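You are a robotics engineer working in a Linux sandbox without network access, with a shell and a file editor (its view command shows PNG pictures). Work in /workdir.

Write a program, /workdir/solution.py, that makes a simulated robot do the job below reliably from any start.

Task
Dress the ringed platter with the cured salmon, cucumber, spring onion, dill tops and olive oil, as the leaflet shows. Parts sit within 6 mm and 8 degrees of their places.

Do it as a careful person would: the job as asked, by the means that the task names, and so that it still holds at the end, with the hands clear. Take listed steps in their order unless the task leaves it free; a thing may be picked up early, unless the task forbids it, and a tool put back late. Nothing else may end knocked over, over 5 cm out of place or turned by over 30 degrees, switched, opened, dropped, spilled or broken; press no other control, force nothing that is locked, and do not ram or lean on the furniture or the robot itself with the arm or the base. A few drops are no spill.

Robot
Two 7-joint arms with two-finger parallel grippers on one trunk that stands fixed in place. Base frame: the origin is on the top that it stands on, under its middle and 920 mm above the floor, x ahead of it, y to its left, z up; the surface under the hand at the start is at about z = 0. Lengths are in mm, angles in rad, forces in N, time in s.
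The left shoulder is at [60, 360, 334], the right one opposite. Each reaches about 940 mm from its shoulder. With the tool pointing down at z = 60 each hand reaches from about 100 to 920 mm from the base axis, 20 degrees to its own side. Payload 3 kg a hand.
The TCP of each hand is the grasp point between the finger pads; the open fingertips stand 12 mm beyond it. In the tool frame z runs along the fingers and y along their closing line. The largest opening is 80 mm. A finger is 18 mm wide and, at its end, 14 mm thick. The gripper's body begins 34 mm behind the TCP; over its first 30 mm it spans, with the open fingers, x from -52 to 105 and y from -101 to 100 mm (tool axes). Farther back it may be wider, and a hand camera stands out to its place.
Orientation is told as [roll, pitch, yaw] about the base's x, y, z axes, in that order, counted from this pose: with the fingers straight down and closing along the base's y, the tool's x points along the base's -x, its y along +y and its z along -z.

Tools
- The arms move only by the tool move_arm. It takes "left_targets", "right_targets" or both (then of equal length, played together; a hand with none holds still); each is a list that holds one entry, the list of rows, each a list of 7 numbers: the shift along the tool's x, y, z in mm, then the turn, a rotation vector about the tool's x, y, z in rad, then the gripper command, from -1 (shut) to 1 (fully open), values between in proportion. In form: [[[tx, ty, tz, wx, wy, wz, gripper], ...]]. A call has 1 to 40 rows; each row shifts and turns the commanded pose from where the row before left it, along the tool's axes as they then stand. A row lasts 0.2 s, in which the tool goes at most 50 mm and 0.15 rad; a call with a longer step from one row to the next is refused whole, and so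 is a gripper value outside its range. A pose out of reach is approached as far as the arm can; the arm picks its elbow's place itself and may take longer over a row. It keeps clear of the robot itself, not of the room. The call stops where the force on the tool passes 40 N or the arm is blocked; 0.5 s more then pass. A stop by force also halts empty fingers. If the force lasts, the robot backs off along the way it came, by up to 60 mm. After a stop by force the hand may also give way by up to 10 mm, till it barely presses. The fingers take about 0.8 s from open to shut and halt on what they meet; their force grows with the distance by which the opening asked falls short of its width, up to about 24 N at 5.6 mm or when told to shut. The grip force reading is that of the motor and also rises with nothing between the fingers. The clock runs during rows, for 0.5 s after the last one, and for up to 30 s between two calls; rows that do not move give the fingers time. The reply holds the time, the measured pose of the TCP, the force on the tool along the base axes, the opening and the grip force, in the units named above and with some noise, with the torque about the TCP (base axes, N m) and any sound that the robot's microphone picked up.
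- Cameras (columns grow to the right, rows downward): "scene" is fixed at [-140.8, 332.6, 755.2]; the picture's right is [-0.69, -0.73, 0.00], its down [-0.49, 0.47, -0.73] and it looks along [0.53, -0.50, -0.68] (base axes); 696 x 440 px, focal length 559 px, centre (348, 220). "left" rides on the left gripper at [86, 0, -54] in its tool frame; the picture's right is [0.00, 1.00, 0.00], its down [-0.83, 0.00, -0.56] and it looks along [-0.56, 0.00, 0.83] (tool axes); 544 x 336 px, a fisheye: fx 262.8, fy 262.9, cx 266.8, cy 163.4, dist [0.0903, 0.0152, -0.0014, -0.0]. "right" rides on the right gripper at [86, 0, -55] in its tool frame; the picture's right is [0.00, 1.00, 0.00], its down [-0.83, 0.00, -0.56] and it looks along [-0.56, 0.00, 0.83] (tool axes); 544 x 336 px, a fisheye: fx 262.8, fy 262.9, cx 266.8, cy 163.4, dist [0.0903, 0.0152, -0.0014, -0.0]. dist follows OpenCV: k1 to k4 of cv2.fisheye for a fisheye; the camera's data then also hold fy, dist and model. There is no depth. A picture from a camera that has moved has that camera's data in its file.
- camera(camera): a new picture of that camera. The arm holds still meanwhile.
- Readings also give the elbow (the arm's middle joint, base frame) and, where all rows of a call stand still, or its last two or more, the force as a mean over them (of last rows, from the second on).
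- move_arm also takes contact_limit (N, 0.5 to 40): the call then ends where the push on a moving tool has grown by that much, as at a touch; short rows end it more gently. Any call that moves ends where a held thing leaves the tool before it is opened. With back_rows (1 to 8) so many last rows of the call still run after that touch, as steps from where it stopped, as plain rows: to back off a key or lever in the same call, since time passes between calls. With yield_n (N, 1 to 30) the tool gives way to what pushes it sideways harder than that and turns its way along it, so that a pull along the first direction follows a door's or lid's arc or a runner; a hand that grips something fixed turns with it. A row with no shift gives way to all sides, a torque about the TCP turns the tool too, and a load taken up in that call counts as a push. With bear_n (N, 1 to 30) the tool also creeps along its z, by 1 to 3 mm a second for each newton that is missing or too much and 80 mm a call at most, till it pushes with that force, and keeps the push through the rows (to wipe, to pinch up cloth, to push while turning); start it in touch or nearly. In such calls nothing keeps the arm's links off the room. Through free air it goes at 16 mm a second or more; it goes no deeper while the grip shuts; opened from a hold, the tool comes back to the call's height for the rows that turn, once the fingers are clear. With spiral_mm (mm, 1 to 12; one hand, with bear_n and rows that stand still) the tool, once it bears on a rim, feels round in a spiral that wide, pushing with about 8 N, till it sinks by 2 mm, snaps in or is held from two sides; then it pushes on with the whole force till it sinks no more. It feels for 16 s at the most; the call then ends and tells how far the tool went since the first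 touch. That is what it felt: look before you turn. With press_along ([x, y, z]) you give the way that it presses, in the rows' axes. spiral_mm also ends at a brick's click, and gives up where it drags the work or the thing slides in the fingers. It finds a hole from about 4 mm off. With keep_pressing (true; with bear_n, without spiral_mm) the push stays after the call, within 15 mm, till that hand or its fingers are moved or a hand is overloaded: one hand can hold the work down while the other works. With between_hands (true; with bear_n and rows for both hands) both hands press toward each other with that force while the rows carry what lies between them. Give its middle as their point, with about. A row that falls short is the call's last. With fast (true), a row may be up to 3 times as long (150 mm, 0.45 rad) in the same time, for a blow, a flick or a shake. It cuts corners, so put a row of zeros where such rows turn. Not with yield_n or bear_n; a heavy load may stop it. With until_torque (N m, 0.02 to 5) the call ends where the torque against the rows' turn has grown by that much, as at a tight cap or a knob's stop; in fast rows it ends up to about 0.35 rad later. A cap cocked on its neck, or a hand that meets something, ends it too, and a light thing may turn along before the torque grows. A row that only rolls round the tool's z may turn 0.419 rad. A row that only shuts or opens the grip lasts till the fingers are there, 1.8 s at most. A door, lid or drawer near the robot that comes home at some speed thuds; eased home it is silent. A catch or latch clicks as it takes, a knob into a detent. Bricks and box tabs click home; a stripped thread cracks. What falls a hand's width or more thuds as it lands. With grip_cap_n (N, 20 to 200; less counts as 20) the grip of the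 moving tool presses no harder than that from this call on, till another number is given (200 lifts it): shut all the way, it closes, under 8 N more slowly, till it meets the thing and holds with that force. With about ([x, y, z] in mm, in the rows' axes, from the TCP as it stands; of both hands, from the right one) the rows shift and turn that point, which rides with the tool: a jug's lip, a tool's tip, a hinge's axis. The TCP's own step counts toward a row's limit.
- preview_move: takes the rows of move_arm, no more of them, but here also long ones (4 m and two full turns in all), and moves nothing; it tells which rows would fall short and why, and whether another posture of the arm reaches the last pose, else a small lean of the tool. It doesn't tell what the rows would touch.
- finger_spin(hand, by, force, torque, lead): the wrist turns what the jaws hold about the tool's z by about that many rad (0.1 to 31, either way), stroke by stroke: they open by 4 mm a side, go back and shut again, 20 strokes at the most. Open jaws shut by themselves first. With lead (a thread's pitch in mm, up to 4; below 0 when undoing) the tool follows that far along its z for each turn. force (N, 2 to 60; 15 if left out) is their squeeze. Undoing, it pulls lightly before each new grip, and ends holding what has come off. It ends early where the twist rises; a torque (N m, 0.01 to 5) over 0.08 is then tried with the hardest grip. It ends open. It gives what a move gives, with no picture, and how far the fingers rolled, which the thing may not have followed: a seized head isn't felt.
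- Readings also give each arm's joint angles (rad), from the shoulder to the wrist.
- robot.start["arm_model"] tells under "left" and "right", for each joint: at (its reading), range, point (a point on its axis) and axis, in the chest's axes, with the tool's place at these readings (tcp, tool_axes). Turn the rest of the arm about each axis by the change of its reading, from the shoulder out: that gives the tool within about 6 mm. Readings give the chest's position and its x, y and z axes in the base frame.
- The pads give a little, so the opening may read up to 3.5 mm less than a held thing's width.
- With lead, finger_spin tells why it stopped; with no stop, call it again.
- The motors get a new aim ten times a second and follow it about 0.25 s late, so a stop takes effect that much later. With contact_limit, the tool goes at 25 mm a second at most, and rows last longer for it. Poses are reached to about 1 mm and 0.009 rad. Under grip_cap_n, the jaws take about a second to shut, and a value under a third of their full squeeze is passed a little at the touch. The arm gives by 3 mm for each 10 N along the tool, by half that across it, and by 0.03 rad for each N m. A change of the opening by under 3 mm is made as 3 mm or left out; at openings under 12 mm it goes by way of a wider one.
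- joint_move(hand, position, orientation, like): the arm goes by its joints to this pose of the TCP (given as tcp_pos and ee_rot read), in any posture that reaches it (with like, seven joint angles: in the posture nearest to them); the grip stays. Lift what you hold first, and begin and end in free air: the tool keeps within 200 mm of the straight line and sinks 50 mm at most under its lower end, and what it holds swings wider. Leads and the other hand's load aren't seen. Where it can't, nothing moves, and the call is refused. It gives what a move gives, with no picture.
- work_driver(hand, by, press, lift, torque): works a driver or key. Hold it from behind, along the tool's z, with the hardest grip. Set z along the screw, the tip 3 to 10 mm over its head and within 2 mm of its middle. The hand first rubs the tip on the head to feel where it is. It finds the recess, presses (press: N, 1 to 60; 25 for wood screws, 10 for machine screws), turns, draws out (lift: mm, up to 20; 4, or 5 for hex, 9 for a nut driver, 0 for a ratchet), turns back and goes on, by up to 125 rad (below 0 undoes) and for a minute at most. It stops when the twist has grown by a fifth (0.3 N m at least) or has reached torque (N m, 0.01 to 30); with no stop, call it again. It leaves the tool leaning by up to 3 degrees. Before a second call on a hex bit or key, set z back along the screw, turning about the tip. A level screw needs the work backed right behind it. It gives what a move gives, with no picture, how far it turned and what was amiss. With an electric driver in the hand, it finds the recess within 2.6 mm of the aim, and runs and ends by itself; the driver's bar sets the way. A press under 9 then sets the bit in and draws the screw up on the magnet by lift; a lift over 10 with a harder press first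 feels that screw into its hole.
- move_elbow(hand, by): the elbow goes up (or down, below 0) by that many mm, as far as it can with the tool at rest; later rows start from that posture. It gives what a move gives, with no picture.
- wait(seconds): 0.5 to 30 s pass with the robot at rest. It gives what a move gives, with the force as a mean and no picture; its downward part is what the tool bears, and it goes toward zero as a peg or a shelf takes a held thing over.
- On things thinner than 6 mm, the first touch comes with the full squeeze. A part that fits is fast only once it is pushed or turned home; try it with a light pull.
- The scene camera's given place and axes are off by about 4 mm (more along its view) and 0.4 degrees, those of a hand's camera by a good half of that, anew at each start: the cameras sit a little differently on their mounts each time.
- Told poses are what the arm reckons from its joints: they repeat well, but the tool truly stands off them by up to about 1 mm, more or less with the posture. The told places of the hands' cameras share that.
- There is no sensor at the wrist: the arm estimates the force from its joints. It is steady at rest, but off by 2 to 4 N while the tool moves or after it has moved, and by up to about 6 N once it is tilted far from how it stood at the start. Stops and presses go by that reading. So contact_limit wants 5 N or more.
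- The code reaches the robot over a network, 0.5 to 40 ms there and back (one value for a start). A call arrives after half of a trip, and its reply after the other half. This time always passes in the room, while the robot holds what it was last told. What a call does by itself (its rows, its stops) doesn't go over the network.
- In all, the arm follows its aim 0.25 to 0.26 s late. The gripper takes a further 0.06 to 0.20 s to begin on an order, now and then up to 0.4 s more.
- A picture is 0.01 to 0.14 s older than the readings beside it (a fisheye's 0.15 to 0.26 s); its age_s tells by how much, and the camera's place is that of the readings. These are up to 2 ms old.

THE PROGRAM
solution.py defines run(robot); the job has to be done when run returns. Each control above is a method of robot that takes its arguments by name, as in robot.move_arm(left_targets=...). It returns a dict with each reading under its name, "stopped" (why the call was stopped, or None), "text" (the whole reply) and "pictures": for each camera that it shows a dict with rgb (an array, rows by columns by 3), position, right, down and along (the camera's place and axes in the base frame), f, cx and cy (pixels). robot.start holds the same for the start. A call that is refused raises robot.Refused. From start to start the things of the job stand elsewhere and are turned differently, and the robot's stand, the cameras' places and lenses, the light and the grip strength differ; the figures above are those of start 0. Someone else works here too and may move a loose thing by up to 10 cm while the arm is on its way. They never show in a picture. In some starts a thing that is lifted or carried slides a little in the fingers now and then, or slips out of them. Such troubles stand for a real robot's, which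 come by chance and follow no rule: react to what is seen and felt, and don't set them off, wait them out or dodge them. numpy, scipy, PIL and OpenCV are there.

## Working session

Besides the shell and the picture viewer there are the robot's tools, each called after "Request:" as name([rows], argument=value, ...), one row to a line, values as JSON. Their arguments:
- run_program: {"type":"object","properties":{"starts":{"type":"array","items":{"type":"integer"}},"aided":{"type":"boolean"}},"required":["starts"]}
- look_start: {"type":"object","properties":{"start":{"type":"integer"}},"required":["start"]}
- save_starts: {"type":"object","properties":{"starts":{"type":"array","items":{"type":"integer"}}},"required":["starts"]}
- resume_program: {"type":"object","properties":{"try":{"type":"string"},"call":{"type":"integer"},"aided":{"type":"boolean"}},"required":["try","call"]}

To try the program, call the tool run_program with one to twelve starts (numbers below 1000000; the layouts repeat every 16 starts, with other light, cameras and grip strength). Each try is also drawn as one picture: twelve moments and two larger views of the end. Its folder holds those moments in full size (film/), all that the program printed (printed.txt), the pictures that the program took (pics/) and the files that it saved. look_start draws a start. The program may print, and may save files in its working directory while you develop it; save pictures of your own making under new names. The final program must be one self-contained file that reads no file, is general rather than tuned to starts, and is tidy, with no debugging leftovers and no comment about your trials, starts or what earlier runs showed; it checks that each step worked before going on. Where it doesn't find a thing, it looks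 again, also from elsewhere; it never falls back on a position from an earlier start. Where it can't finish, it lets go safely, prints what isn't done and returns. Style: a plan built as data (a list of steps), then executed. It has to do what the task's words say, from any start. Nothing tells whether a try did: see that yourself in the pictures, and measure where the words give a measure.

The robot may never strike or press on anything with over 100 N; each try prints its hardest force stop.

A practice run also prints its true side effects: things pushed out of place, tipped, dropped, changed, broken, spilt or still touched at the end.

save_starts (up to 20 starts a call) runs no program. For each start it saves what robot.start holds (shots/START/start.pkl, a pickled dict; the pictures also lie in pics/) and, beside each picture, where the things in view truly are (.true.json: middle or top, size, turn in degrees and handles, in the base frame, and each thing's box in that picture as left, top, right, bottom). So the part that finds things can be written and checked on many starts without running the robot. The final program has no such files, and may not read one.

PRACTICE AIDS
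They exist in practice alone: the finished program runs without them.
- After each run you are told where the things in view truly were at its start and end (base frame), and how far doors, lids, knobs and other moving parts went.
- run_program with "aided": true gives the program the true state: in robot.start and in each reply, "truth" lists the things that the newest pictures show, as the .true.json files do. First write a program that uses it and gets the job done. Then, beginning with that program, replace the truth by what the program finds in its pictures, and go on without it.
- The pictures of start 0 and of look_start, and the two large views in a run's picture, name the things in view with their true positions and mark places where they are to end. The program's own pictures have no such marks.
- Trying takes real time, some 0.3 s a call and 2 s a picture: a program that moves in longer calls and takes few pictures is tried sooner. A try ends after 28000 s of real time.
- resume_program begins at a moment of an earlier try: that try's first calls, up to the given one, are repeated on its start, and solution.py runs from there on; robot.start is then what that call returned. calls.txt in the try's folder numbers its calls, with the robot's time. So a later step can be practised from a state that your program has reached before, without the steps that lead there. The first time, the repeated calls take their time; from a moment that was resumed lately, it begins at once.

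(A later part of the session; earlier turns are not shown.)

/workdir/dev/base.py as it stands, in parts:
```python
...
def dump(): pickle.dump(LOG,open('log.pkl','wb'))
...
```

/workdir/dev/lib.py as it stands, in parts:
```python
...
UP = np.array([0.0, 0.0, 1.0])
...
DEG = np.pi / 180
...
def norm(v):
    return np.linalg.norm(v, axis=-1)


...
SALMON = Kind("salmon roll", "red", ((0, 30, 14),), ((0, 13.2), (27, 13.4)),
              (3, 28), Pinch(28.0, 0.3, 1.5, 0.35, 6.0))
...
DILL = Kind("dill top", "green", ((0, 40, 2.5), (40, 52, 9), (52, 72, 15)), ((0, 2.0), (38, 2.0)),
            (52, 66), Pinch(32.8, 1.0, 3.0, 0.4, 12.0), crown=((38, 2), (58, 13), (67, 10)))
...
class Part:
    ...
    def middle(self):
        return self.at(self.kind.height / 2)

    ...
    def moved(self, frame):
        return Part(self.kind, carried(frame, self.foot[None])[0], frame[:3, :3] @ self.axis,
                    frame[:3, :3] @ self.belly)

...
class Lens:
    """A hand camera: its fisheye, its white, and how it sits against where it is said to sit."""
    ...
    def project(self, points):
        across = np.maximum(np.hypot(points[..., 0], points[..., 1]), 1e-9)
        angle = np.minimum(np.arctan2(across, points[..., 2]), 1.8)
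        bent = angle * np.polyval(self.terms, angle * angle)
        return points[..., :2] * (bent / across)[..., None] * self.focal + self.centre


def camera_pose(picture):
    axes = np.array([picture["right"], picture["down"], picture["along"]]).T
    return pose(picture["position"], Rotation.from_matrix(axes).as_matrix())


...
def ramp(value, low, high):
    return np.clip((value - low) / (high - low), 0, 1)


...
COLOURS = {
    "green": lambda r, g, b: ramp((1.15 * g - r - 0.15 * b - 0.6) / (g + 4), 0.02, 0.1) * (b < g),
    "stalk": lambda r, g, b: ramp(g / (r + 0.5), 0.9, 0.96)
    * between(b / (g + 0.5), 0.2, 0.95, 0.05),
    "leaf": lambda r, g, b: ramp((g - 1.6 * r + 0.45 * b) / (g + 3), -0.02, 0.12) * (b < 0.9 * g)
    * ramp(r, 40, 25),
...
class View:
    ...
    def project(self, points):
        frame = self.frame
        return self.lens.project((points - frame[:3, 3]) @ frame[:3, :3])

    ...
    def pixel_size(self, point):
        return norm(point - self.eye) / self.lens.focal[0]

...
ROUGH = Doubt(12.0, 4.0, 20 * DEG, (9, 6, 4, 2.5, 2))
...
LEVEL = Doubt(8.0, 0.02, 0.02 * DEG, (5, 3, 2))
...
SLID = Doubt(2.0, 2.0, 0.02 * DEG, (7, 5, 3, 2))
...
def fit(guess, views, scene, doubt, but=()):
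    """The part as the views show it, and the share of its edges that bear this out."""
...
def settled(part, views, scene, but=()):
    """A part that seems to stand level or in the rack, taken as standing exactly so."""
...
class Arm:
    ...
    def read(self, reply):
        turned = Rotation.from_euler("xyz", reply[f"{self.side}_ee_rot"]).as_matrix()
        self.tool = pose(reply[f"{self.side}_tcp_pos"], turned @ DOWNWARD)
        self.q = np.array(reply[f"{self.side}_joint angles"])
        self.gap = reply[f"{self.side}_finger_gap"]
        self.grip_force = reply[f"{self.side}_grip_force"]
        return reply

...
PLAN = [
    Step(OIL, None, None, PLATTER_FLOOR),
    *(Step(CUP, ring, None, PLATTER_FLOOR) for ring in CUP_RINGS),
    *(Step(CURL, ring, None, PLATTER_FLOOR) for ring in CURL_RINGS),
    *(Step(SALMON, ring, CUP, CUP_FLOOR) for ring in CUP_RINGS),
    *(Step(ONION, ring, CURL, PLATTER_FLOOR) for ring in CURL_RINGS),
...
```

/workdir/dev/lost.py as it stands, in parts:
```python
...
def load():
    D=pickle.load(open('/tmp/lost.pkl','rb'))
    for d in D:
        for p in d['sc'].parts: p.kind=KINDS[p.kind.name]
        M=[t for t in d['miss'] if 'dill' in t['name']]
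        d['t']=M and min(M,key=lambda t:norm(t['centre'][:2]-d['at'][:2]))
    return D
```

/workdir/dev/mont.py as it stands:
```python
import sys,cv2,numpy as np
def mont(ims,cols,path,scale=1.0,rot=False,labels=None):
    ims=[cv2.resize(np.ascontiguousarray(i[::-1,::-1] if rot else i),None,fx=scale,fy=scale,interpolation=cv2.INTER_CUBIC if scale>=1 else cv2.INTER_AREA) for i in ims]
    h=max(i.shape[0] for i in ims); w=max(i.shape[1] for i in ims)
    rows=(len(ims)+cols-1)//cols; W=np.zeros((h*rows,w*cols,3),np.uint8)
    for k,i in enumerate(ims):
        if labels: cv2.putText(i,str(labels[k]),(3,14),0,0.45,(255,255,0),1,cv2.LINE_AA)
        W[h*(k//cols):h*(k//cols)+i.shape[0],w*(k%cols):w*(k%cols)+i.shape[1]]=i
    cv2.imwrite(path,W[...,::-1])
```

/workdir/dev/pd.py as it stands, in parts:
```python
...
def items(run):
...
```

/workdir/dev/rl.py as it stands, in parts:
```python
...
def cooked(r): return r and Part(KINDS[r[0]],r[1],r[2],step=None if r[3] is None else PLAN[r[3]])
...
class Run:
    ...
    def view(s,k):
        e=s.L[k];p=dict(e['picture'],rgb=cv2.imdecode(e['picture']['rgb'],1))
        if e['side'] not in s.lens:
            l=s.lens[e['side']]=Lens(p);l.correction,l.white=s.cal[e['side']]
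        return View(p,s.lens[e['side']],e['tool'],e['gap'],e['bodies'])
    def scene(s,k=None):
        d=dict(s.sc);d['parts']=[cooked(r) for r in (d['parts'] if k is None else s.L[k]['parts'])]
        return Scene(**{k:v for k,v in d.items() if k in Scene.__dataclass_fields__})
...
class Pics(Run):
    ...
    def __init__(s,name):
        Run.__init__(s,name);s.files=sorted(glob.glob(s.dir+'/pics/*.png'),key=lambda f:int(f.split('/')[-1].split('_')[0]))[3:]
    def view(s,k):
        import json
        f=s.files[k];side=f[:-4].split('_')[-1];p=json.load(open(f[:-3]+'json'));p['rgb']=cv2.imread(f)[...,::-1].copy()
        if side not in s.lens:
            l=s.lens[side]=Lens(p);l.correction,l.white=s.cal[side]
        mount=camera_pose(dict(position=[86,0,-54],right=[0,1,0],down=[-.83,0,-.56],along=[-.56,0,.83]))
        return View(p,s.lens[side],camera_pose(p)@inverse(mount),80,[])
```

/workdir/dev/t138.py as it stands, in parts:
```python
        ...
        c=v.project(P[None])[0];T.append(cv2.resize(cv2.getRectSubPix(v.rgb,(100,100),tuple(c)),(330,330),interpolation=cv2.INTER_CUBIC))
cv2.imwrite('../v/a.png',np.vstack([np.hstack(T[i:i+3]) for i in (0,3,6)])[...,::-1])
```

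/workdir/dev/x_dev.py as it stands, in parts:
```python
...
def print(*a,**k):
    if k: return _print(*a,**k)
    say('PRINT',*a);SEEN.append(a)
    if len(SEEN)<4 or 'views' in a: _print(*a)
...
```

```bash
cd /workdir/dev; export OMP_NUM_THREADS=1; cat > t139.py <<'E'
"collect salmon close-view triples with truth"
from rl import *
import re,os
D=[]
for d in sorted(glob.glob('/workdir/runs/074_*')):
    name=d.split('/')[-1];R=Pics(name);sc0=R.scene();lines=open(d+'/dev.txt').read().split('\n');n=0
    for l in lines:
        m=re.search(r'v(\d+) inspect roll \[(.*?)\] t(\d+) \| err \[(.*?)\] T(\d+)',l)
        if m and m.group(5)=='0':
            k=int(m.group(1));P=np.array(m.group(2).split(),float)-np.array(m.group(4).split(),float)
            if norm(np.array(m.group(4).split(),float))>8: continue
            if n>=3 and P[2]<20 : continue
            if n>=9: continue
            n+=1
            sc=R.scene();sc.parts=[p for p in sc.parts if norm(p.middle-P)>30 and p.kind is not SALMON]
            D.append((name,k,P,[R.view(j) for j in (k-3,k-2,k-1)],sc))
for name,k,P in (('074_start288',113,(258,-53,23)),('074_start281',299,(207,-59,23)),('074_start281',312,(207,-59,23)),('074_start281',275,(215,-61,23))):
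    R=Pics(name);P=np.array(P,float);sc=R.scene();sc.parts=[p for p in sc.parts if norm(p.middle-P)>30 and p.kind is not SALMON]
    D.append((name,k,P,[R.view(j) for j in (k-3,k-2,k-1)],sc))
print(len(D));pickle.dump(D,open('/tmp/rolls.pkl','wb'))
E
python3 t139.py; cat > t140.py <<'E'
from rl import *
D=pickle.load(open('/tmp/rolls.pkl','rb'))
red=COLOURS['red']
V={'red':red,
 'a':lambda r,g,b:ramp((r-1.35*g)/(r+5),0.02,0.16),
 'b':lambda r,g,b:ramp((r-1.25*g)/(r+5),0.0,0.3),
 'c':lambda r,g,b:ramp((r-1.55*g+0.8*(b-0.6*g))/(r+5),0.02,0.16),
 'd':lambda r,g,b:ramp((r-2*g+b)/(r+5),0.08,0.22),
 'e':lambda r,g,b:ramp((r-2*g+b)/(r+5),0.04,0.16),
}
out=[]
for name,k,P,vs,sc in D:
    row=[]
    for key,f in V.items():
        COLOURS['red']=f
        for v in vs: v.masks.clear()
        p,a=fit(Part(SALMON,P-15*UP+(1.5,-1,0),UP),vs,sc,ROUGH);q=settled(p,vs,sc)
        row.append((a,norm(q.middle-P),p.tilt/DEG))
    out.append(row);print(name[-3:],k,P.round(),' | '.join('%.2f %.1f %2.0f'%r for r in row))
print(np.mean(out,0).round(2).tolist())
E
time python3 t140.py | awk 'NR%2==0 || NR>70'
```

```text
102
256 115 [ 468. -483.   15.] 0.85 0.4  1 | 0.84 0.4  1 | 0.85 0.4  1 | 0.85 0.4  1 | 0.85 0.4  1 | 0.80 0.4  1
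256 138 [250. -34.  23.] 0.50 1.2  6 | 0.65 1.0  3 | 0.65 1.0  3 | 0.60 1.0  5 | 0.70 1.0  2 | 0.80 1.0  1
256 166 [223.  12.  23.] 0.58 0.6  4 | 0.66 0.4  2 | 0.68 0.4  1 | 0.63 0.5  3 | 0.72 0.5  1 | 0.79 0.5  1
256 189 [258. -50.  23.] 0.53 1.2  3 | 0.68 1.2  3 | 0.68 1.2  2 | 0.62 1.1  4 | 0.73 1.2  2 | 0.81 1.2  1
258 55 [495. -94.  15.] 0.90 0.8  0 | 0.91 0.8  0 | 0.91 0.8  0 | 0.91 0.8  0 | 0.91 0.8  1 | 0.90 0.8  1
258 82 [ 470. -333.   15.] 0.90 1.2  0 | 0.90 1.2  0 | 0.90 1.2  0 | 0.90 1.2  0 | 0.90 1.2  0 | 0.90 1.2  0
263 93 [231.  55.  23.] 0.62 1.2  4 | 0.70 1.3  2 | 0.71 1.3  2 | 0.68 1.3  2 | 0.74 1.3  1 | 0.79 1.3  1
263 117 [240.  48.  23.] 0.64 1.4  1 | 0.71 1.4  1 | 0.71 1.3  1 | 0.69 1.4  1 | 0.74 1.3  1 | 0.78 1.3  1
263 145 [240.  47.  23.] 0.64 0.4  5 | 0.72 0.4  3 | 0.72 0.4  3 | 0.69 0.3  4 | 0.75 0.3  3 | 0.81 0.3  2
263 168 [240.  48.  23.] 0.57 1.6  4 | 0.63 1.7  2 | 0.64 1.7  3 | 0.61 1.6  2 | 0.66 1.7  2 | 0.72 1.7  2
265 55 [ 510. -367.   15.] 0.90 1.0  0 | 0.89 1.0  1 | 0.90 1.0  1 | 0.89 1.0  0 | 0.90 1.0  0 | 0.87 1.0  0
265 75 [ 468. -488.   15.] 0.86 1.5  0 | 0.85 1.5  1 | 0.86 1.5  0 | 0.86 1.5  0 | 0.87 1.5  0 | 0.86 1.5  0
265 106 [242.   9.  23.] 0.58 1.0  4 | 0.70 1.0  4 | 0.70 1.1  3 | 0.67 1.1  4 | 0.76 1.1  3 | 0.82 1.1  2
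265 145 [211. -60.  23.] 0.51 0.6  4 | 0.68 0.2  1 | 0.68 0.2  1 | 0.59 0.4  2 | 0.72 0.2  1 | 0.80 0.3  1
265 181 [213. -61.  23.] 0.46 2.3  9 | 0.63 1.9  3 | 0.63 1.9  3 | 0.56 1.9  5 | 0.68 1.8  3 | 0.78 1.8  2
267 65 [ 171. -457.   15.] 0.86 0.5  1 | 0.85 0.5  1 | 0.86 0.5  1 | 0.79 0.5  1 | 0.79 0.5  1 | 0.78 0.5  1
267 98 [223.  38.  23.] 0.64 1.7  2 | 0.69 1.7  0 | 0.70 1.7  0 | 0.67 1.7  1 | 0.72 1.7  0 | 0.77 1.6  0
267 127 [222.  38.  23.] 0.58 1.7  5 | 0.67 1.9  3 | 0.67 1.8  3 | 0.64 1.8  4 | 0.71 1.8  2 | 0.77 1.9  1
267 149 [222.  39.  23.] 0.59 1.3  3 | 0.69 1.5  2 | 0.70 1.5  2 | 0.64 1.4  2 | 0.73 1.5  1 | 0.80 1.5  1
272 55 [ 469. -391.   15.] 0.85 0.5  1 | 0.83 0.5  1 | 0.86 0.6  1 | 0.79 0.5  1 | 0.81 0.5  1 | 0.72 0.6  1
272 226 [223.  11.  23.] 0.63 1.3  3 | 0.71 1.5  2 | 0.71 1.5  2 | 0.70 1.6  2 | 0.77 1.5  1 | 0.81 1.5  1
272 251 [259. -52.  23.] 0.56 1.2  3 | 0.71 1.4  3 | 0.71 1.3  3 | 0.70 1.3  2 | 0.77 1.3  2 | 0.82 1.2  1
272 273 [259. -51.  23.] 0.54 0.9  3 | 0.68 0.7  1 | 0.67 0.7  1 | 0.65 0.7  2 | 0.75 0.6  1 | 0.80 0.5  1
272 310 [258. -54.  23.] 0.51 1.2  1 | 0.64 1.2  1 | 0.63 1.1  1 | 0.62 1.2  1 | 0.70 1.1  1 | 0.75 1.0  1
274 87 [ 175. -121.   15.] 0.87 0.3  1 | 0.87 0.3  1 | 0.88 0.4  1 | 0.87 0.3  1 | 0.87 0.3  1 | 0.86 0.3  1
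274 122 [ 255. -259.   23.] 0.79 0.9  1 | 0.82 0.9  1 | 0.82 0.9  1 | 0.08 17.4 36 | 0.13 17.2 41 | 0.06 8.0 22
276 278 [ 172. -257.   15.] 0.85 0.3  0 | 0.85 0.4  1 | 0.85 0.3  0 | 0.83 0.3  0 | 0.84 0.3  0 | 0.85 0.4  0
276 304 [222. 129.  23.] 0.61 1.4  5 | 0.69 1.3  2 | 0.70 1.3  2 | 0.67 1.4  3 | 0.74 1.4  2 | 0.81 1.3  1
276 329 [222. 129.  23.] 0.58 1.2  6 | 0.66 1.1  4 | 0.66 1.1  4 | 0.64 1.1  5 | 0.72 1.1  2 | 0.79 1.1  1
276 351 [223. 129.  23.] 0.59 1.2  2 | 0.68 1.4  1 | 0.69 1.4  1 | 0.64 1.3  1 | 0.72 1.5  1 | 0.80 1.6  1
276 373 [224. 131.  23.] 0.56 0.5  1 | 0.65 0.5  3 | 0.64 0.6  2 | 0.61 0.5  3 | 0.69 0.6  3 | 0.77 0.7  2
279 93 [235.  38.  23.] 0.62 1.4  2 | 0.71 1.5  1 | 0.72 1.5  1 | 0.68 1.4  2 | 0.75 1.4  1 | 0.80 1.4  1
279 116 [240.  49.  23.] 0.64 0.4  2 | 0.72 0.3  1 | 0.73 0.3  1 | 0.70 0.4  1 | 0.76 0.3  1 | 0.80 0.3  1
279 142 [240.  47.  23.] 0.61 1.1  6 | 0.70 1.1  4 | 0.70 1.1  4 | 0.67 1.1  5 | 0.73 1.1  3 | 0.78 1.1  3
279 166 [240.  47.  23.] 0.65 0.9  3 | 0.71 0.9  2 | 0.71 0.9  2 | 0.69 0.9  2 | 0.74 0.8  2 | 0.78 0.8  1
279 177 [241.  47.  23.] 0.59 1.1  5 | 0.65 1.0  4 | 0.66 1.0  4 | 0.63 1.1  4 | 0.69 1.0  3 | 0.75 1.0  2
281 59 [ 191. -299.   15.] 0.87 1.0  1 | 0.87 1.0  1 | 0.87 1.0  1 | 0.87 1.0  0 | 0.88 1.0  0 | 0.87 1.0  0
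281 87 [ 471. -487.   15.] 0.77 0.7  1 | 0.76 0.8  1 | 0.77 0.7  1 | 0.76 0.7  1 | 0.76 0.7  1 | 0.73 0.7  1
281 106 [ 361. -477.   23.] 0.84 0.6  0 | 0.85 0.6  0 | 0.85 0.6  0 | 0.10 11.4  9 | 0.09 10.9 15 | 0.09 10.5 12
281 145 [213. -60.  23.] 0.53 1.7  5 | 0.67 1.7  1 | 0.67 1.7  2 | 0.64 1.7  3 | 0.73 1.7  2 | 0.78 1.8  2
281 158 [215. -62.  23.] 0.59 0.8  5 | 0.69 0.7  3 | 0.70 0.7  2 | 0.67 0.7  3 | 0.74 0.7  1 | 0.80 0.6  0
281 171 [213. -60.  23.] 0.55 1.3  4 | 0.66 1.0  1 | 0.67 1.0  1 | 0.64 1.1  2 | 0.71 0.9  1 | 0.77 0.8  0
281 183 [212. -60.  23.] 0.51 0.7  8 | 0.64 0.7  3 | 0.65 0.8  4 | 0.61 0.8  6 | 0.70 0.7  3 | 0.76 0.7  2
281 194 [214. -61.  23.] 0.47 1.2  5 | 0.63 1.2  3 | 0.63 1.2  3 | 0.59 1.2  3 | 0.69 1.1  2 | 0.76 1.0  1
281 205 [214. -61.  23.] 0.48 1.1  7 | 0.57 1.0  2 | 0.58 1.0  3 | 0.56 0.9  4 | 0.62 1.0  2 | 0.67 1.0  2
283 55 [ 462. -452.   15.] 0.89 0.6  1 | 0.86 0.6  1 | 0.89 0.6  1 | 0.86 0.6  1 | 0.87 0.6  1 | 0.82 0.6  1
283 65 [ 171. -457.   15.] 0.86 1.4  1 | 0.85 1.4  1 | 0.86 1.3  1 | 0.85 1.3  1 | 0.86 1.3  1 | 0.84 1.3  1
283 81 [ 360. -467.   23.] 0.85 0.8  1 | 0.86 0.8  1 | 0.86 0.8  1 | 0.09 8.6 11 | 0.09 8.9 10 | 0.09 9.0 11
283 94 [222.  40.  23.] 0.52 1.5  4 | 0.65 1.5  3 | 0.65 1.5  2 | 0.59 1.4  4 | 0.68 1.5  3 | 0.75 1.5  2
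283 107 [223.  39.  23.] 0.53 1.1  8 | 0.68 1.0  4 | 0.68 1.0  4 | 0.61 1.0  6 | 0.71 1.0  4 | 0.79 1.0  2
283 131 [221.  41.  23.] 0.51 1.1  4 | 0.66 1.1  3 | 0.65 1.1  3 | 0.58 1.1  4 | 0.68 1.1  2 | 0.76 1.1  1
283 142 [222.  39.  23.] 0.52 0.5  7 | 0.65 0.3  4 | 0.65 0.3  3 | 0.58 0.4  5 | 0.68 0.3  3 | 0.76 0.3  2
283 153 [222.  38.  23.] 0.60 0.7  4 | 0.70 0.6  4 | 0.71 0.6  3 | 0.66 0.7  4 | 0.73 0.6  3 | 0.80 0.5  2
283 164 [223.  39.  23.] 0.52 0.8  5 | 0.66 0.8  2 | 0.65 0.8  3 | 0.59 0.8  4 | 0.69 0.8  3 | 0.77 0.8  1
288 55 [ 469. -391.   15.] 0.84 0.3  1 | 0.82 0.3  1 | 0.85 0.3  1 | 0.81 0.3  1 | 0.82 0.3  1 | 0.76 0.3  1
288 77 [ 478. -485.   15.] 0.84 1.1  1 | 0.81 1.1  2 | 0.84 1.1  1 | 0.81 1.1  1 | 0.81 1.1  1 | 0.74 1.2  2
288 87 [ 254. -463.   23.] 0.85 0.8  1 | 0.87 0.8  1 | 0.87 0.8  1 | 0.07 12.0 36 | 0.08 13.3 40 | 0.06 11.7 35
288 100 [258. -52.  23.] 0.50 0.4  8 | 0.63 0.2  5 | 0.64 0.2  5 | 0.60 0.2  5 | 0.72 0.2  3 | 0.79 0.2  2
288 143 [257. -51.  23.] 0.45 2.0  7 | 0.56 0.5  7 | 0.56 0.6  6 | 0.55 0.4  7 | 0.60 0.7  5 | 0.66 0.8  4
288 156 [258. -51.  23.] 0.47 1.3  6 | 0.61 1.2  3 | 0.61 1.2  3 | 0.58 1.2  3 | 0.70 1.2  2 | 0.77 1.2  2
288 169 [257. -53.  23.] 0.49 0.3  7 | 0.62 0.3  5 | 0.62 0.3  5 | 0.60 0.3  5 | 0.68 0.2  4 | 0.74 0.2  2
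288 349 [258. -51.  53.] 0.48 2.5 19 | 0.49 1.1  2 | 0.50 1.4  2 | 0.48 1.4  3 | 0.56 1.1  1 | 0.61 1.0  2
288 360 [220.  13.  23.] 0.50 1.8  5 | 0.65 1.6  2 | 0.66 1.6  1 | 0.63 1.6  2 | 0.73 1.6  1 | 0.80 1.6  1
288 113 [258. -53.  23.] 0.41 2.2  9 | 0.50 1.4  7 | 0.50 1.7  7 | 0.48 1.7  8 | 0.58 1.7  6 | 0.65 1.9  5
281 299 [207. -59.  23.] 0.38 1.3  7 | 0.53 2.0  9 | 0.53 1.8  9 | 0.49 1.6  8 | 0.56 2.3  8 | 0.60 2.3  7
281 312 [207. -59.  23.] 0.40 2.3  7 | 0.50 2.5  5 | 0.51 2.6  5 | 0.48 2.4  5 | 0.56 2.6  4 | 0.62 2.6  4
281 275 [215. -61.  23.] 0.44 1.7  6 | 0.60 1.5  3 | 0.61 1.5  1 | 0.56 1.6  2 | 0.68 1.5  0 | 0.75 1.6  0
[[0.65, 1.03, 3.47], [0.72, 0.97, 2.11], [0.73, 0.98, 2.0], [0.63, 1.89, 4.79], [0.69, 1.89, 3.95], [0.72, 1.8, 3.35]]
real	0m42.955s
user	0m42.607s
sys	0m0.284s
```

```bash
cd /workdir/dev; export OMP_NUM_THREADS=1; cat > t140.py <<'E'
from rl import *
D=pickle.load(open('/tmp/rolls.pkl','rb'))
red=COLOURS['red']
V={'red':red,
 'b':lambda r,g,b:ramp((r-1.25*g)/(r+5),0.0,0.3),
 'f':lambda r,g,b:ramp((r-1.1*g)/(r+5),0.0,0.35),
 'g':lambda r,g,b:ramp((r-1.1*g)/(r+5),0.0,0.42),
 'h':lambda r,g,b:ramp((r-1.15*g)/(r+5),0.0,0.3),
 'i':lambda r,g,b:ramp((r-2*g+b)/(r+5),0.0,0.36),
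}
out=[];G=[]
for name,k,P,vs,sc in D:
    row=[]
    for key,f in V.items():
        COLOURS['red']=f
        for v in vs: v.masks.clear()
        p,a=fit(Part(SALMON,P-15*UP+(1.5,-1,0),UP),vs,sc,ROUGH);q=settled(p,vs,sc)
        row.append((a,norm(q.middle-P),p.tilt/DEG))
    out.append(row);G.append('dark' if P[2]<20 else 'wood' if P[1]<-200 else 'white')
out=np.array(out);G=np.array(G)
for g in set(G): print(g,(G==g).sum());print(' mean',out[G==g].mean(0).round(2).tolist());print(' min a',out[G==g].min(0)[:,0].round(2).tolist(),'max err',out[G==g].max(0)[:,1].round(1).tolist())
E
time python3 t140.py
```

```text
dark 25
 mean [[0.87, 0.8, 0.6], [0.87, 0.8, 0.62], [0.87, 0.81, 0.61], [0.87, 0.81, 0.59], [0.86, 0.81, 0.63], [0.86, 0.8, 0.55]]
 min a [0.77, 0.77, 0.77, 0.77, 0.77, 0.76] max err [1.6, 1.6, 1.6, 1.6, 1.6, 1.6]
white 68
 mean [[0.55, 1.15, 4.85], [0.66, 1.06, 2.65], [0.71, 1.05, 2.1], [0.67, 1.06, 2.29], [0.7, 1.05, 2.18], [0.48, 1.11, 2.75]]
 min a [0.38, 0.5, 0.53, 0.5, 0.54, 0.38] max err [2.5, 2.6, 2.6, 2.6, 2.5, 2.6]
wood 9
 mean [[0.83, 0.84, 0.99], [0.85, 0.82, 0.91], [0.86, 0.82, 0.82], [0.86, 0.82, 0.86], [0.86, 0.82, 0.82], [0.09, 12.9, 30.61]]
 min a [0.78, 0.8, 0.81, 0.81, 0.81, 0.06] max err [1.5, 1.5, 1.5, 1.5, 1.5, 21.4]
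real	0m43.016s
user	0m42.660s
sys	0m0.295s
```

```bash
cd /workdir/dev; export OMP_NUM_THREADS=1; cat > t141.py <<'E'
from rl import *
import sys,collections
red=COLOURS['red']
V={'red':red,'f':lambda r,g,b:ramp((r-1.1*g)/(r+5),0.0,0.35)}
res=collections.defaultdict(list)
for d in sorted(glob.glob(f'/workdir/runs/{sys.argv[1]}_*')):
    R=Run(d.split('/')[-1]);L=R.L;k=0
    while k<len(L):
        j=k
        while j+1<len(L) and L[j+1]['tag']==L[k]['tag'] and j-k<(2 if 'views_of' in L[k]['tag'] else 1): j+=1
        e=L[k];tag='/'.join(e['tag'][-3:]);ks=range(k,j+1);k=j+1
        if e['step'] is None: continue
        st=PLAN[e['step']]
        if not (st.kind is SALMON or st.kind is DILL and 'views_round' in tag): continue
        sc=R.scene(ks[0]);vs=[R.view(i) for i in ks];held=[cooked(a['load']).moved(a['tool']) for a in e['arms'].values() if a['load'] and 'salmon' in a['load'][0]]
        if held and 'platter_views' in tag: g,doubt,but=held[0],SLID,()
        else:
            c=[p for p in sc.parts if p.kind is SALMON]
            if not c: continue
            def off(p): return sum(norm((v.project(p.middle[None])[0]-v.lens.centre)/(190,85))*v.pixel_size(p.middle) for v in vs)
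            g=min(c,key=off);but=[g];doubt=ROUGH if 'inspect' in tag else LEVEL
            if 'sweep' in tag or 'views_down' in tag: continue
        T=[t for i in ks for t in L[i]['truth'] if 'salmon' in t['name'] and norm(g.middle-t['centre'])<8]
        row=[]
        for key,f in V.items():
            COLOURS['red']=f
            for v in vs: v.masks.clear()
            p,a=fit(g,vs,sc,doubt,but);row.append((a,norm((p.middle-T[0]['centre'])[:2]) if T else np.nan,*p.middle))
        res[tag].append(row)
for tag,r in res.items():
    r=np.array(r);dd=norm(r[:,0,2:]-r[:,1,2:])
    print(tag,len(r),'a',r[:,:,0].mean(0).round(2).tolist(),'min',np.percentile(r[:,:,0],3,axis=0).round(2).tolist(),'err',np.nanmean(r[:,:,1],0).round(2).tolist(),'max',np.nanmax(r[:,:,1],0).round(1).tolist(),'diff %.2f %.2f'%(dd.mean(),dd.max()))
E
(python3 t141.py 072 > /tmp/a.txt 2>&1 &  python3 t141.py 069 > /tmp/b.txt 2>&1; wait); cat /tmp/a.txt; grep -v -i -E "warn|print" /tmp/b.txt
```

```text
/workdir/dev/t141.py:32: RuntimeWarning: Mean of empty slice
  print(tag,len(r),'a',r[:,:,0].mean(0).round(2).tolist(),'min',np.percentile(r[:,:,0],3,axis=0).round(2).tolist(),'err',np.nanmean(r[:,:,1],0).round(2).tolist(),'max',np.nanmax(r[:,:,1],0).round(1).tolist(),'diff %.2f %.2f'%(dd.mean(),dd.max()))
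/workdir/dev/t141.py:32: RuntimeWarning: All-NaN slice encountered
  print(tag,len(r),'a',r[:,:,0].mean(0).round(2).tolist(),'min',np.percentile(r[:,:,0],3,axis=0).round(2).tolist(),'err',np.nanmean(r[:,:,1],0).round(2).tolist(),'max',np.nanmax(r[:,:,1],0).round(1).tolist(),'diff %.2f %.2f'%(dd.mean(),dd.max()))
find/inspect/views_of 48 a [0.85, 0.86] min [0.77, 0.77] err [0.86, 0.86] max [2.0, 2.0] diff 0.14 0.79
fetch/take/grip 43 a [0.86, 0.86] min [0.73, 0.72] err [1.04, 1.05] max [2.5, 2.5] diff 0.06 0.24
deliver/insert/platter_views 73 a [0.73, 0.76] min [0.58, 0.62] err [1.3, 1.13] max [3.4, 2.9] diff 0.47 1.27
deliver/verify/platter_views 36 a [0.66, 0.69] min [0.55, 0.57] err [1.27, 1.16] max [2.5, 2.6] diff 0.30 0.93
measure_from_above/views_round/views_of 38 a [0.55, 0.59] min [0.45, 0.47] err [1.77, 1.74] max [3.9, 3.7] diff 0.67 2.23
views_of_planted/views_round/views_of 96 a [0.64, 0.7] min [0.55, 0.62] err [0.88, 0.88] max [1.7, 1.6] diff 0.22 0.56
look_over_platter/views_round/views_of 12 a [0.67, 0.7] min [0.58, 0.6] err [1.21, 1.14] max [2.5, 2.7] diff 0.30 0.57
take/check_grip/has_grip 1 a [0.0, 0.0] min [0.0, 0.0] err [0.09, 0.09] max [0.1, 0.1] diff 0.00 0.00
attempt/notice_losses/has_grip 1 a [0.0, 0.0] min [0.0, 0.0] err [0.09, 0.09] max [0.1, 0.1] diff 0.00 0.00
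verify/views_round/views_of 1 a [0.0, 0.0] min [0.0, 0.0] err [nan, nan] max [nan, nan] diff 0.00 0.00
notice_losses/search_round/views_of 2 a [0.69, 0.67] min [0.63, 0.63] err [1.67, 1.36] max [2.3, 1.9] diff 0.31 0.38
find/inspect/views_of 50 a [0.81, 0.82] min [0.62, 0.67] err [nan, nan] max [nan, nan] diff 0.19 0.62
fetch/take/grip 43 a [0.86, 0.85] min [0.69, 0.72] err [nan, nan] max [nan, nan] diff 0.09 0.47
deliver/insert/platter_views 70 a [0.73, 0.76] min [0.64, 0.65] err [nan, nan] max [nan, nan] diff 0.48 2.17
lower/check_grip/has_grip 1 a [0.0, 0.0] min [0.0, 0.0] err [nan, nan] max [nan, nan] diff 0.00 0.00
deliver/verify/platter_views 35 a [0.66, 0.68] min [0.56, 0.58] err [nan, nan] max [nan, nan] diff 0.37 2.39
measure_from_above/views_round/views_of 41 a [0.56, 0.6] min [0.48, 0.53] err [nan, nan] max [nan, nan] diff 0.58 1.57
views_of_planted/views_round/views_of 45 a [0.63, 0.7] min [0.49, 0.59] err [nan, nan] max [nan, nan] diff 0.21 0.84
look_over_platter/views_round/views_of 12 a [0.62, 0.67] min [0.52, 0.57] err [nan, nan] max [nan, nan] diff 0.41 1.19
insert/check_grip/has_grip 1 a [0.0, 0.0] min [0.0, 0.0] err [nan, nan] max [nan, nan] diff 0.00 0.00
```

```bash
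cd /workdir/runs; ls 073_start288 075_* 076_* 077_*; head -c 600 075_*/calls.txt; echo; wc -l 073_start288/calls.txt; sed -n 400,412p 073_start288/calls.txt | cut -c1-260; cat 073_start288/printed.txt; cat ../dev/t137.py
```

```text
073_start288:
calls.txt
film
film.png
pics
printed.txt
solution.py

075_start288:
calls.txt
film
film.png
printed.txt
solution.py

076_start288:
calls.txt
film
film.png
printed.txt
solution.py

077_start288:
calls.txt
film
film.png
printed.txt
solution.py
1 3.0 s joint_move
2 4.9 s joint_move
3 5.9 s wait
4 5.9 s camera
5 7.5 s joint_move
6 8.4 s wait
7 8.5 s camera
8 10.4 s joint_move
9 11.4 s wait
10 11.4 s camera
11 13.5 s joint_move
12 14.5 s wait
13 14.5 s camera
14 17.3 s joint_move
15 19.8 s joint_move
16 23.0 s joint_move
17 25.4 s joint_move
18 26.4 s wait
19 26.4 s camera
20 27.9 s joint_move
21 28.9 s wait
22 28.9 s camera
23 32.9 s joint_move
24 33.9 s wait
25 33.9 s camera
26 36.6 s joint_move
27 37.6 s wait
28 37.6 s camera
29 40.4 s joint_move
30 42.8 s joint_move
31 46.1 s joint_move
32 47.1 s wait
33 47.1 s camera
34 49.8 s joi
1301 073_start288/calls.txt
400 536.6 s move_arm
401 538.8 s move_arm
402 539.5 s move_arm
403 540.6 s move_arm
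404 543.7 s move_arm
405 546.8 s joint_move
406 550.2 s joint_move
407 552.4 s joint_move
408 553.4 s wait
409 553.4 s camera
410 554.4 s wait
411 554.4 s camera
412 556.8 s move_arm
import glob,re,sys,numpy as np,collections
T=collections.defaultdict(lambda:[0,0,0,0]);DF=[]
for f in sorted(glob.glob('/workdir/runs/0[3-9]*/dev.txt')):
    run=f.split('/')[-2][:3];on=False;prev=None
    if run<sys.argv[1]: continue
    for l in open(f):
        if ' == ' in l: on='salmon' in l
        if not on: continue
        m=re.search(r'squeeze ask (\S+) gap (\S+) F (\S+)',l)
        if not m: prev=None;continue
        s=tuple(map(float,m.groups()))
        if s[0]>33 or s[0]<23: prev=None;continue
        if prev and prev[2]<5 and prev[1]>prev[0]-.6 and 0<prev[0]-s[0]<1.2:
            st=prev[0]-s[0];k=(.1 if st<.15 else .2 if st<.25 else .35 if st<.45 else .5 if st<.65 else 1,int(np.digitize(prev[2],[.35,.75,1.15,1.55])))
            T[k][3 if s[2]>6 else 2 if s[1]<s[0]-.6 else 1 if s[2]>.7 else 0]+=1
        if s[1]<s[0]-.6: DF.append((s[0]-s[1],s[2]))
        prev=s
for k in sorted(T): print(k,'none/touch/deep/pulse',T[k])
DF=np.array(DF);print(np.histogram2d(DF[:,0],DF[:,1],[[.6,1,1.5,2,2.5,3,4,6],[0,1.5,2,2.5,3,4,6,10,15,20,30]])[0].astype(int))
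```

```bash
cd /workdir/runs; python3 - <<'E'
L=[l.split() for l in open('073_start288/calls.txt')]
t0=0;out=[]
for n,t,_,c in [l[:4] for l in L]:
    t=float(t);d=t-t0;t0=t
    if 395<=int(n)<=720: out.append((f'\n{n}:' if int(n)%25==0 else '')+{'joint_move':'J','wait':'w','camera':'C'}.get(c,'m%.1f'%d))
print(' '.join(out))
E
cat 075_start288/solution.py | tail -20; for r in 075 076 077; do tail -2 ${r}_start288/calls.txt; done; cd ../dev; python3 t137.py 053
```

```text
J w C m1.1 m1.7 
400:m0.7 m2.2 m0.7 m1.1 m3.1 J J J w C w C m2.4 w C w C m0.7 m1.1 m0.9 m2.9 m1.1 w C w 
425:C J J J w C J w C J w C J w C m1.1 m1.7 m2.1 m0.7 m1.6 m3.3 m0.8 J J J 
450:w C w C m2.6 m0.7 w C w C m0.8 m0.7 m1.1 m0.7 m0.9 m2.7 m0.7 m1.1 w C w C J J J 
475:w C J w C J w C J w C m1.1 m2.1 m0.7 m1.7 m0.7 m1.6 m0.9 m0.9 m0.9 m1.0 m0.9 m1.6 m0.9 m0.9 
500:m0.9 m1.1 m0.9 m1.1 m3.3 m0.7 J J J w C w C m2.0 w C w C m0.7 m0.8 m1.5 m0.7 m0.7 m0.7 m0.7 
525:m0.9 m2.7 m1.1 w C w C J J J w C J J w C J w C J J J J J J 
550:w C J J w C J J w C m1.2 m1.7 m0.7 m1.7 m0.7 m0.9 m0.9 m0.9 m0.9 m0.9 m0.9 m0.9 m2.9 m0.7 J 
575:J m2.7 m0.7 m0.9 m2.9 m0.7 m1.1 J w C J w C J w C J w C J w C J J w 
600:C m1.8 m1.7 m0.7 m1.7 m0.7 m0.9 m0.9 m1.1 m2.7 m0.7 J J m2.9 m0.7 m0.9 m2.9 m0.7 m1.3 J w C J w C 
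625:J w C J w C m1.6 m2.1 m0.7 m1.8 m0.6 m1.0 m0.9 m0.9 m0.9 m0.9 m0.9 m1.1 m3.3 m0.7 J J J w C 
650:w C m2.0 m0.7 w C w C m0.8 m0.7 m1.5 m0.7 m0.7 m0.7 m0.8 m0.6 m1.0 m2.9 m0.7 m1.1 w C w C J 
675:J J w C J w C J w C J J w C m2.3 m1.7 m0.7 m1.7 m0.7 m0.9 m0.9 m0.9 m3.0 m0.7 J 
700:J J w C w C m2.0 m0.7 w C w C m0.8 m1.5 m0.7 m0.7 m0.7 m0.9 m2.9 m0.7 m1.3
def run(robot):
    s=robot.start;print(s['right_tcp_pos'],s['right_finger_gap'],s['right_grip_force'])
232 329.1 s move_arm
233 329.9 s move_arm
237 333.8 s wait
238 334.7 s move_arm
260 359.2 s move_arm
261 360.4 s move_arm
(0.35, 0) none/touch/deep/pulse [19, 16, 1, 1]
(0.35, 1) none/touch/deep/pulse [2, 9, 3, 0]
(0.35, 2) none/touch/deep/pulse [51, 68, 90, 20]
(0.35, 3) none/touch/deep/pulse [20, 64, 28, 9]
(0.5, 0) none/touch/deep/pulse [180, 198, 18, 2]
(0.5, 1) none/touch/deep/pulse [35, 90, 40, 1]
[[ 0  3  5 17 15  3  1  0  0  0]
 [ 0  9 63 84 50  5  1  0  3  1]
 [ 0 12 46 50 18  2  1  0  1  2]
 [ 0  0  2  0  0  1  0  0  1  1]
 [ 1  0  0  0  0  0  0  1  4  0]
 [ 1  0  0  0  0  0  0  6 27  2]
 [ 0  0  0  0  1  0  0  9 14  1]]
```

```bash
cd /workdir; cp runs/075_start288/solution.py solution.py
```

```text
(no output)
```

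Request:
resume_program(try="073_start288", call=644)

```text
start 288: the program ran to its end; ended at 858 s after 0 calls; force stops 0; side effects: bites roll1 is still touched; picture: runs/078_start288/film.png
truly, at the start (base frame, mm): ringed platter middle [350.0, -220.0, 7.0], turned -90.0 degrees; cucumber cup middle [212.0, 59.0, 21.0], turned -90.0 degrees; salmon roll middle [254.0, -463.0, 23.0], turned -114.0 degrees; dill top middle [574.0, 72.0, 6.0], turned 127.0 degrees; cucumber ribbon curl middle [411.0, 10.0, 14.0], turned 14.0 degrees; spring onion brush middle [495.0, 38.0, 37.0], turned -90.0 degrees; cucumber cup middle [322.0, -66.0, 17.0], turned -176.0 degrees; salmon roll middle [186.0, -335.0, 14.0], turned 8.0 degrees; dill top middle [501.0, -139.0, 6.0], turned 79.0 degrees; cucumber ribbon curl middle [193.0, -112.0, 19.0], turned 158.0 degrees; spring onion brush middle [495.0, -26.0, 37.0], turned -90.0 degrees; cucumber cup middle [181.0, -247.0, 13.0], turned 95.0 degrees; salmon roll middle [469.0, -391.0, 15.0], turned 18.0 degrees; dill top middle [493.0, -328.0, 6.0], turned 35.0 degrees; cucumber ribbon curl middle [345.0, -1.0, 14.0], turned 5.0 degrees; spring onion brush middle [495.0, -90.0, 37.0], turned -90.0 degrees
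truly, at the end (base frame, mm): ringed platter middle [350.0, -220.0, 7.0], turned -90.0 degrees; cucumber cup middle [318.0, -162.0, 22.0], turned -78.0 degrees; salmon roll middle [254.0, -463.0, 23.0], turned -114.0 degrees; dill top middle [574.0, 72.0, 6.0], turned 127.0 degrees; cucumber ribbon curl middle [384.0, -279.0, 23.0], turned -12.0 degrees; spring onion brush middle [495.0, 38.0, 37.0], turned -90.0 degrees; cucumber cup middle [317.0, -279.0, 22.0], turned 61.0 degrees; salmon roll middle [468.0, -480.0, 81.0], turned 128.0 degrees; dill top middle [501.0, -139.0, 6.0], turned 79.0 degrees; cucumber ribbon curl middle [284.0, -220.0, 23.0], turned -109.0 degrees; spring onion brush middle [495.0, -26.0, 37.0], turned -90.0 degrees; cucumber cup middle [421.0, -220.0, 22.0], turned -88.0 degrees; salmon roll middle [423.0, -221.0, 33.0], turned 53.0 degrees; dill top middle [493.0, -328.0, 6.0], turned 35.0 degrees; cucumber ribbon curl middle [385.0, -162.0, 23.0], turned -10.0 degrees; spring onion brush middle [495.0, -90.0, 37.0], turned -90.0 degrees
[471.4, -480.8, 96.6] 25.0 2.4
```

```bash
cd /workdir/runs; python3 - <<'E'
import glob,json,numpy as np
L=[l.split() for l in open('073_start288/calls.txt')]
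F=sorted(glob.glob('073_start288/pics/*.json'),key=lambda f:int(f.split('/')[-1].split('_')[0]))[3:]
t0=0;out=[];k=0
for n,t,_,c in [l[:4] for l in L]:
    t=float(t);d=t-t0;t0=t;s={'joint_move':'J','wait':'w'}.get(c,'%.1f'%d)
    if c=='camera':
        j=json.load(open(F[k]));s=f"C{k}{F[k].split('_')[-1][0]}";k+=1
    if 720<=int(n): out.append((f'\n{n}:' if int(n)%25==0 else '')+s)
print(' '.join(out).replace('w C','_ C'))
E
```

```text
1.3 _ C154r _ C155l 
725:J J J _ C156r J _ C157r J _ C158r J _ C159r 1.4 1.9 0.7 1.5 0.7 1.1 2.9 0.7 J J J 
750:_ C160r _ C161l 1.6 0.7 _ C162r _ C163l 0.8 0.7 1.1 0.7 _ C164r _ C165l 2.0 0.9 2.7 0.7 1.3 _ C166r 
775:_ C167l J J J _ C168r J _ C169r J _ C170r J _ C171r 1.2 1.9 0.7 1.5 0.7 0.9 2.7 0.7 J 
800:J J J _ C172r _ C173l 1.4 0.7 _ C174r _ C175l 0.7 1.1 0.7 _ C176r _ C177l 1.6 0.7 0.9 2.7 0.7 
825:1.1 _ C178r _ C179l J J J J _ C180r J _ C181r J _ C182r J _ C183r 1.4 1.9 0.7 1.5 0.7 
850:1.1 2.9 J J J _ C184r _ C185l 1.6 0.7 _ C186r _ C187l 0.8 1.1 _ C188r _ C189l 2.1 0.9 2.7 1.3 
875:_ C190r _ C191l J J J _ C192r J _ C193r J _ C194r J _ C195r J _ C196r J _ C197r J 
900:_ C198r 1.2 1.5 1.9 0.9 0.9 0.9 0.9 0.9 0.7 0.9 0.9 0.9 0.9 0.9 0.9 0.9 0.9 1.0 0.9 0.9 0.9 0.9 0.9 
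925:0.9 0.9 1.1 2.9 0.7 J J 2.7 0.7 1.3 w 1.2 w 0.9 2.7 0.7 1.1 J _ C199r J _ C200r J w 
950:C201r J _ C202r 1.1 1.5 0.8 1.7 0.7 0.9 0.9 0.9 0.9 0.9 2.7 J J J J _ C203r _ C204l J J 
975:J _ C205r 1.1 0.7 _ C206r 1.2 _ C207r 1.1 0.7 _ C208r 1.6 0.7 0.7 0.7 0.8 0.7 1.2 w 1.2 w 1.2 
1000:w 1.2 w 1.0 2.9 0.7 1.1 J _ C209r J _ C210r J J _ C211r J _ C212r J _ C213r J w 
1025:C214r J J _ C215r J _ C216r J _ C217r J _ C218r 1.1 1.5 0.7 1.9 0.7 0.9 0.9 1.0 0.8 1.0 0.9 
1050:0.9 0.9 0.9 0.9 0.9 0.9 1.6 0.9 1.1 0.9 1.1 2.7 0.7 J 3.6 0.7 1.2 w 1.3 w 0.9 2.7 1.1 J w 
1075:C219r J _ C220r J _ C221r J J _ C222r 1.1 1.5 0.8 1.7 0.7 0.9 0.9 0.9 0.9 0.9 0.9 0.9 0.9 5.5 
1100:0.9 1.6 0.9 0.9 2.7 0.7 J J J J _ C223r _ C224l J J J _ C225r 1.2 0.7 _ C226r 1.1 0.8 
1125:_ C227r 1.2 0.7 _ C228r 1.5 0.7 0.7 0.7 1.1 0.7 0.7 1.1 w 1.2 w 1.2 w 1.2 w 1.2 w 1.2 2.7 
1150:0.8 1.0 J _ C229r J _ C230r J _ C231r J J _ C232r J _ C233r J _ C234r J J _ C235r 
1175:J J _ C236r J J _ C237r J J J J _ C238l 1.3 1.7 1.5 1.7 0.7 0.9 0.9 0.9 0.9 5.5 0.9 
1200:0.9 0.9 0.9 2.9 0.7 J J J _ C239l _ C240r J J _ C241l 1.1 0.7 _ C242l 1.1 0.7 _ C243l 1.1 
1225:0.7 _ C244l 1.8 0.7 0.8 0.7 0.8 0.6 0.8 0.7 1.2 w 1.2 w 1.2 w 1.2 w 0.9 2.7 0.7 1.1 J J 
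1250:J J _ C245r J J _ C246r J _ C247r J J _ C248r J J _ C249r J _ C250r J _ C251r 
1275:J _ C252r J _ C253r J _ C254r J _ C255r J J _ C256r J _ C257r J _ C258r J _ C259r 
1300:J J
```

```bash
cd /workdir/dev; cat > pv.py <<'E'
"pv.py RUN x y z size k... : crops round a point from saved pictures"
import sys,glob,json,cv2,numpy as np
from lib import *
d='/workdir/runs/'+sys.argv[1];P=np.array(sys.argv[2:5],float);S=float(sys.argv[5])
F=sorted(glob.glob(d+'/pics/*.png'),key=lambda f:int(f.split('/')[-1].split('_')[0]))[3:];T=[]
for k in map(int,sys.argv[6:]):
    p=json.load(open(F[k][:-3]+'json'));fr=camera_pose(p);c=Lens(p).project((P-fr[:3,3])@fr[:3,:3]);n=int(S/norm(P-fr[:3,3])*263)
    im=cv2.resize(cv2.getRectSubPix(cv2.imread(F[k]),(n,n),tuple(c)),(300,300),interpolation=cv2.INTER_CUBIC);cv2.putText(im,str(k),(4,20),0,.7,(255,0,255),2);T.append(im)
T+=[T[0]*0]*(-len(T)%4);cv2.imwrite('../v/a.png',np.vstack([np.hstack(T[i:i+4]) for i in range(0,len(T),4)]))
E
python3 pv.py 073_start288 423 -221 50 100 193 194 205 206 207 208 209 210 211 254 255 256
```

```text
(no output)
```

View /workdir/v/a.png

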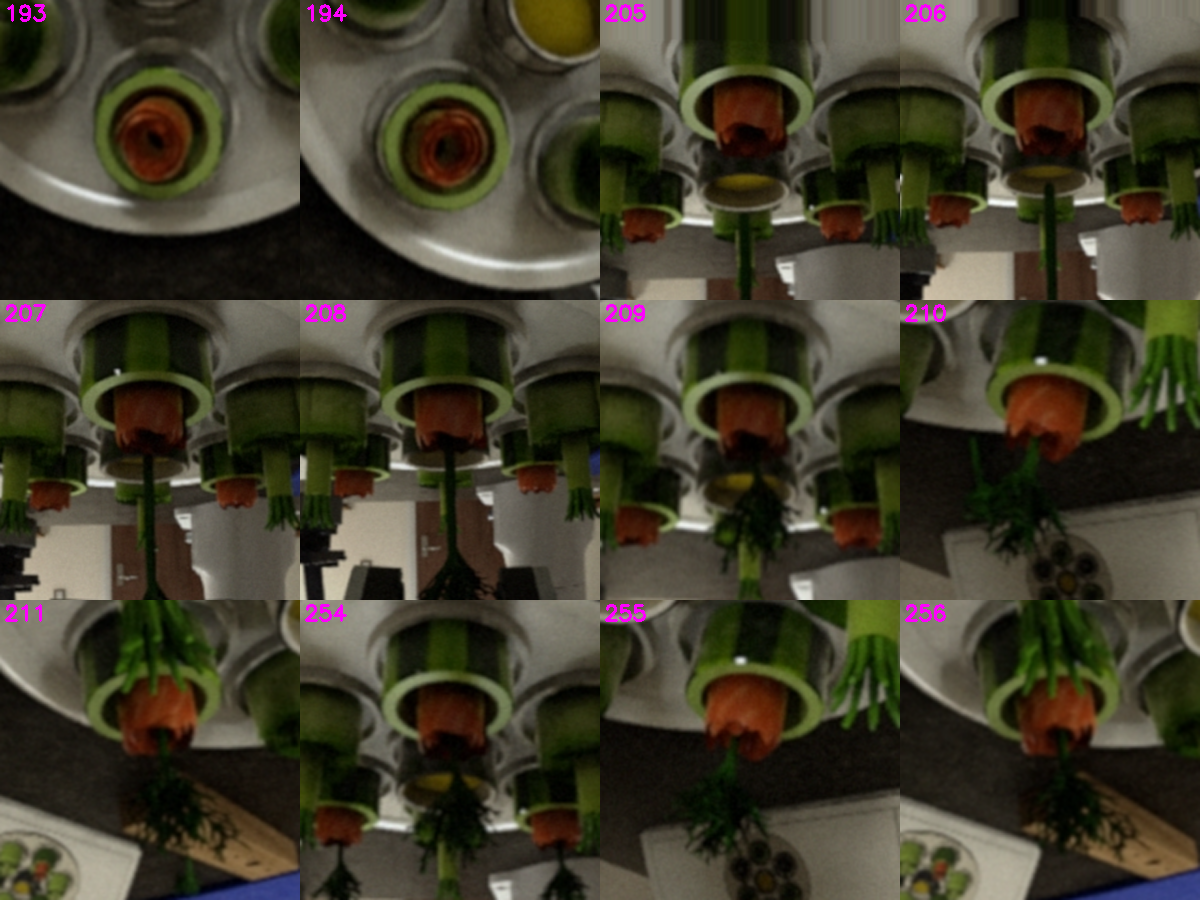

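Request:
resume_program(try="073_start288", call=698)

```text
start 288: the program ran to its end; ended at 923 s after 0 calls; force stops 0; side effects: bites roll0 is still touched; picture: runs/079_start288/film.png
truly, at the start (base frame, mm): ringed platter middle [350.0, -220.0, 7.0], turned -90.0 degrees; cucumber cup middle [212.0, 59.0, 21.0], turned -90.0 degrees; salmon roll middle [254.0, -463.0, 23.0], turned -114.0 degrees; dill top middle [574.0, 72.0, 6.0], turned 127.0 degrees; cucumber ribbon curl middle [411.0, 10.0, 14.0], turned 14.0 degrees; spring onion brush middle [495.0, 38.0, 37.0], turned -90.0 degrees; cucumber cup middle [322.0, -66.0, 17.0], turned -176.0 degrees; salmon roll middle [186.0, -335.0, 14.0], turned 8.0 degrees; dill top middle [501.0, -139.0, 6.0], turned 79.0 degrees; cucumber ribbon curl middle [193.0, -112.0, 19.0], turned 158.0 degrees; spring onion brush middle [495.0, -26.0, 37.0], turned -90.0 degrees; cucumber cup middle [181.0, -247.0, 13.0], turned 95.0 degrees; salmon roll middle [469.0, -391.0, 15.0], turned 18.0 degrees; dill top middle [493.0, -328.0, 6.0], turned 35.0 degrees; cucumber ribbon curl middle [345.0, -1.0, 14.0], turned 5.0 degrees; spring onion brush middle [495.0, -90.0, 37.0], turned -90.0 degrees
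truly, at the end (base frame, mm): ringed platter middle [350.0, -220.0, 7.0], turned -90.0 degrees; cucumber cup middle [315.0, -163.0, 22.0], turned -77.0 degrees; salmon roll middle [255.0, -462.0, 78.0], turned -114.0 degrees; dill top middle [574.0, 72.0, 6.0], turned 127.0 degrees; cucumber ribbon curl middle [384.0, -279.0, 23.0], turned -12.0 degrees; spring onion brush middle [495.0, 38.0, 37.0], turned -90.0 degrees; cucumber cup middle [317.0, -279.0, 22.0], turned 61.0 degrees; salmon roll middle [316.0, -164.0, 33.0], turned -167.0 degrees; dill top middle [501.0, -139.0, 6.0], turned 79.0 degrees; cucumber ribbon curl middle [284.0, -220.0, 23.0], turned -109.0 degrees; spring onion brush middle [495.0, -26.0, 37.0], turned -90.0 degrees; cucumber cup middle [421.0, -220.0, 22.0], turned -88.0 degrees; salmon roll middle [423.0, -221.0, 33.0], turned 53.0 degrees; dill top middle [493.0, -328.0, 6.0], turned 35.0 degrees; cucumber ribbon curl middle [385.0, -162.0, 23.0], turned -10.0 degrees; spring onion brush middle [495.0, -90.0, 37.0], turned -90.0 degrees
[255.1, -461.9, 95.1] 27.3 2.5
```

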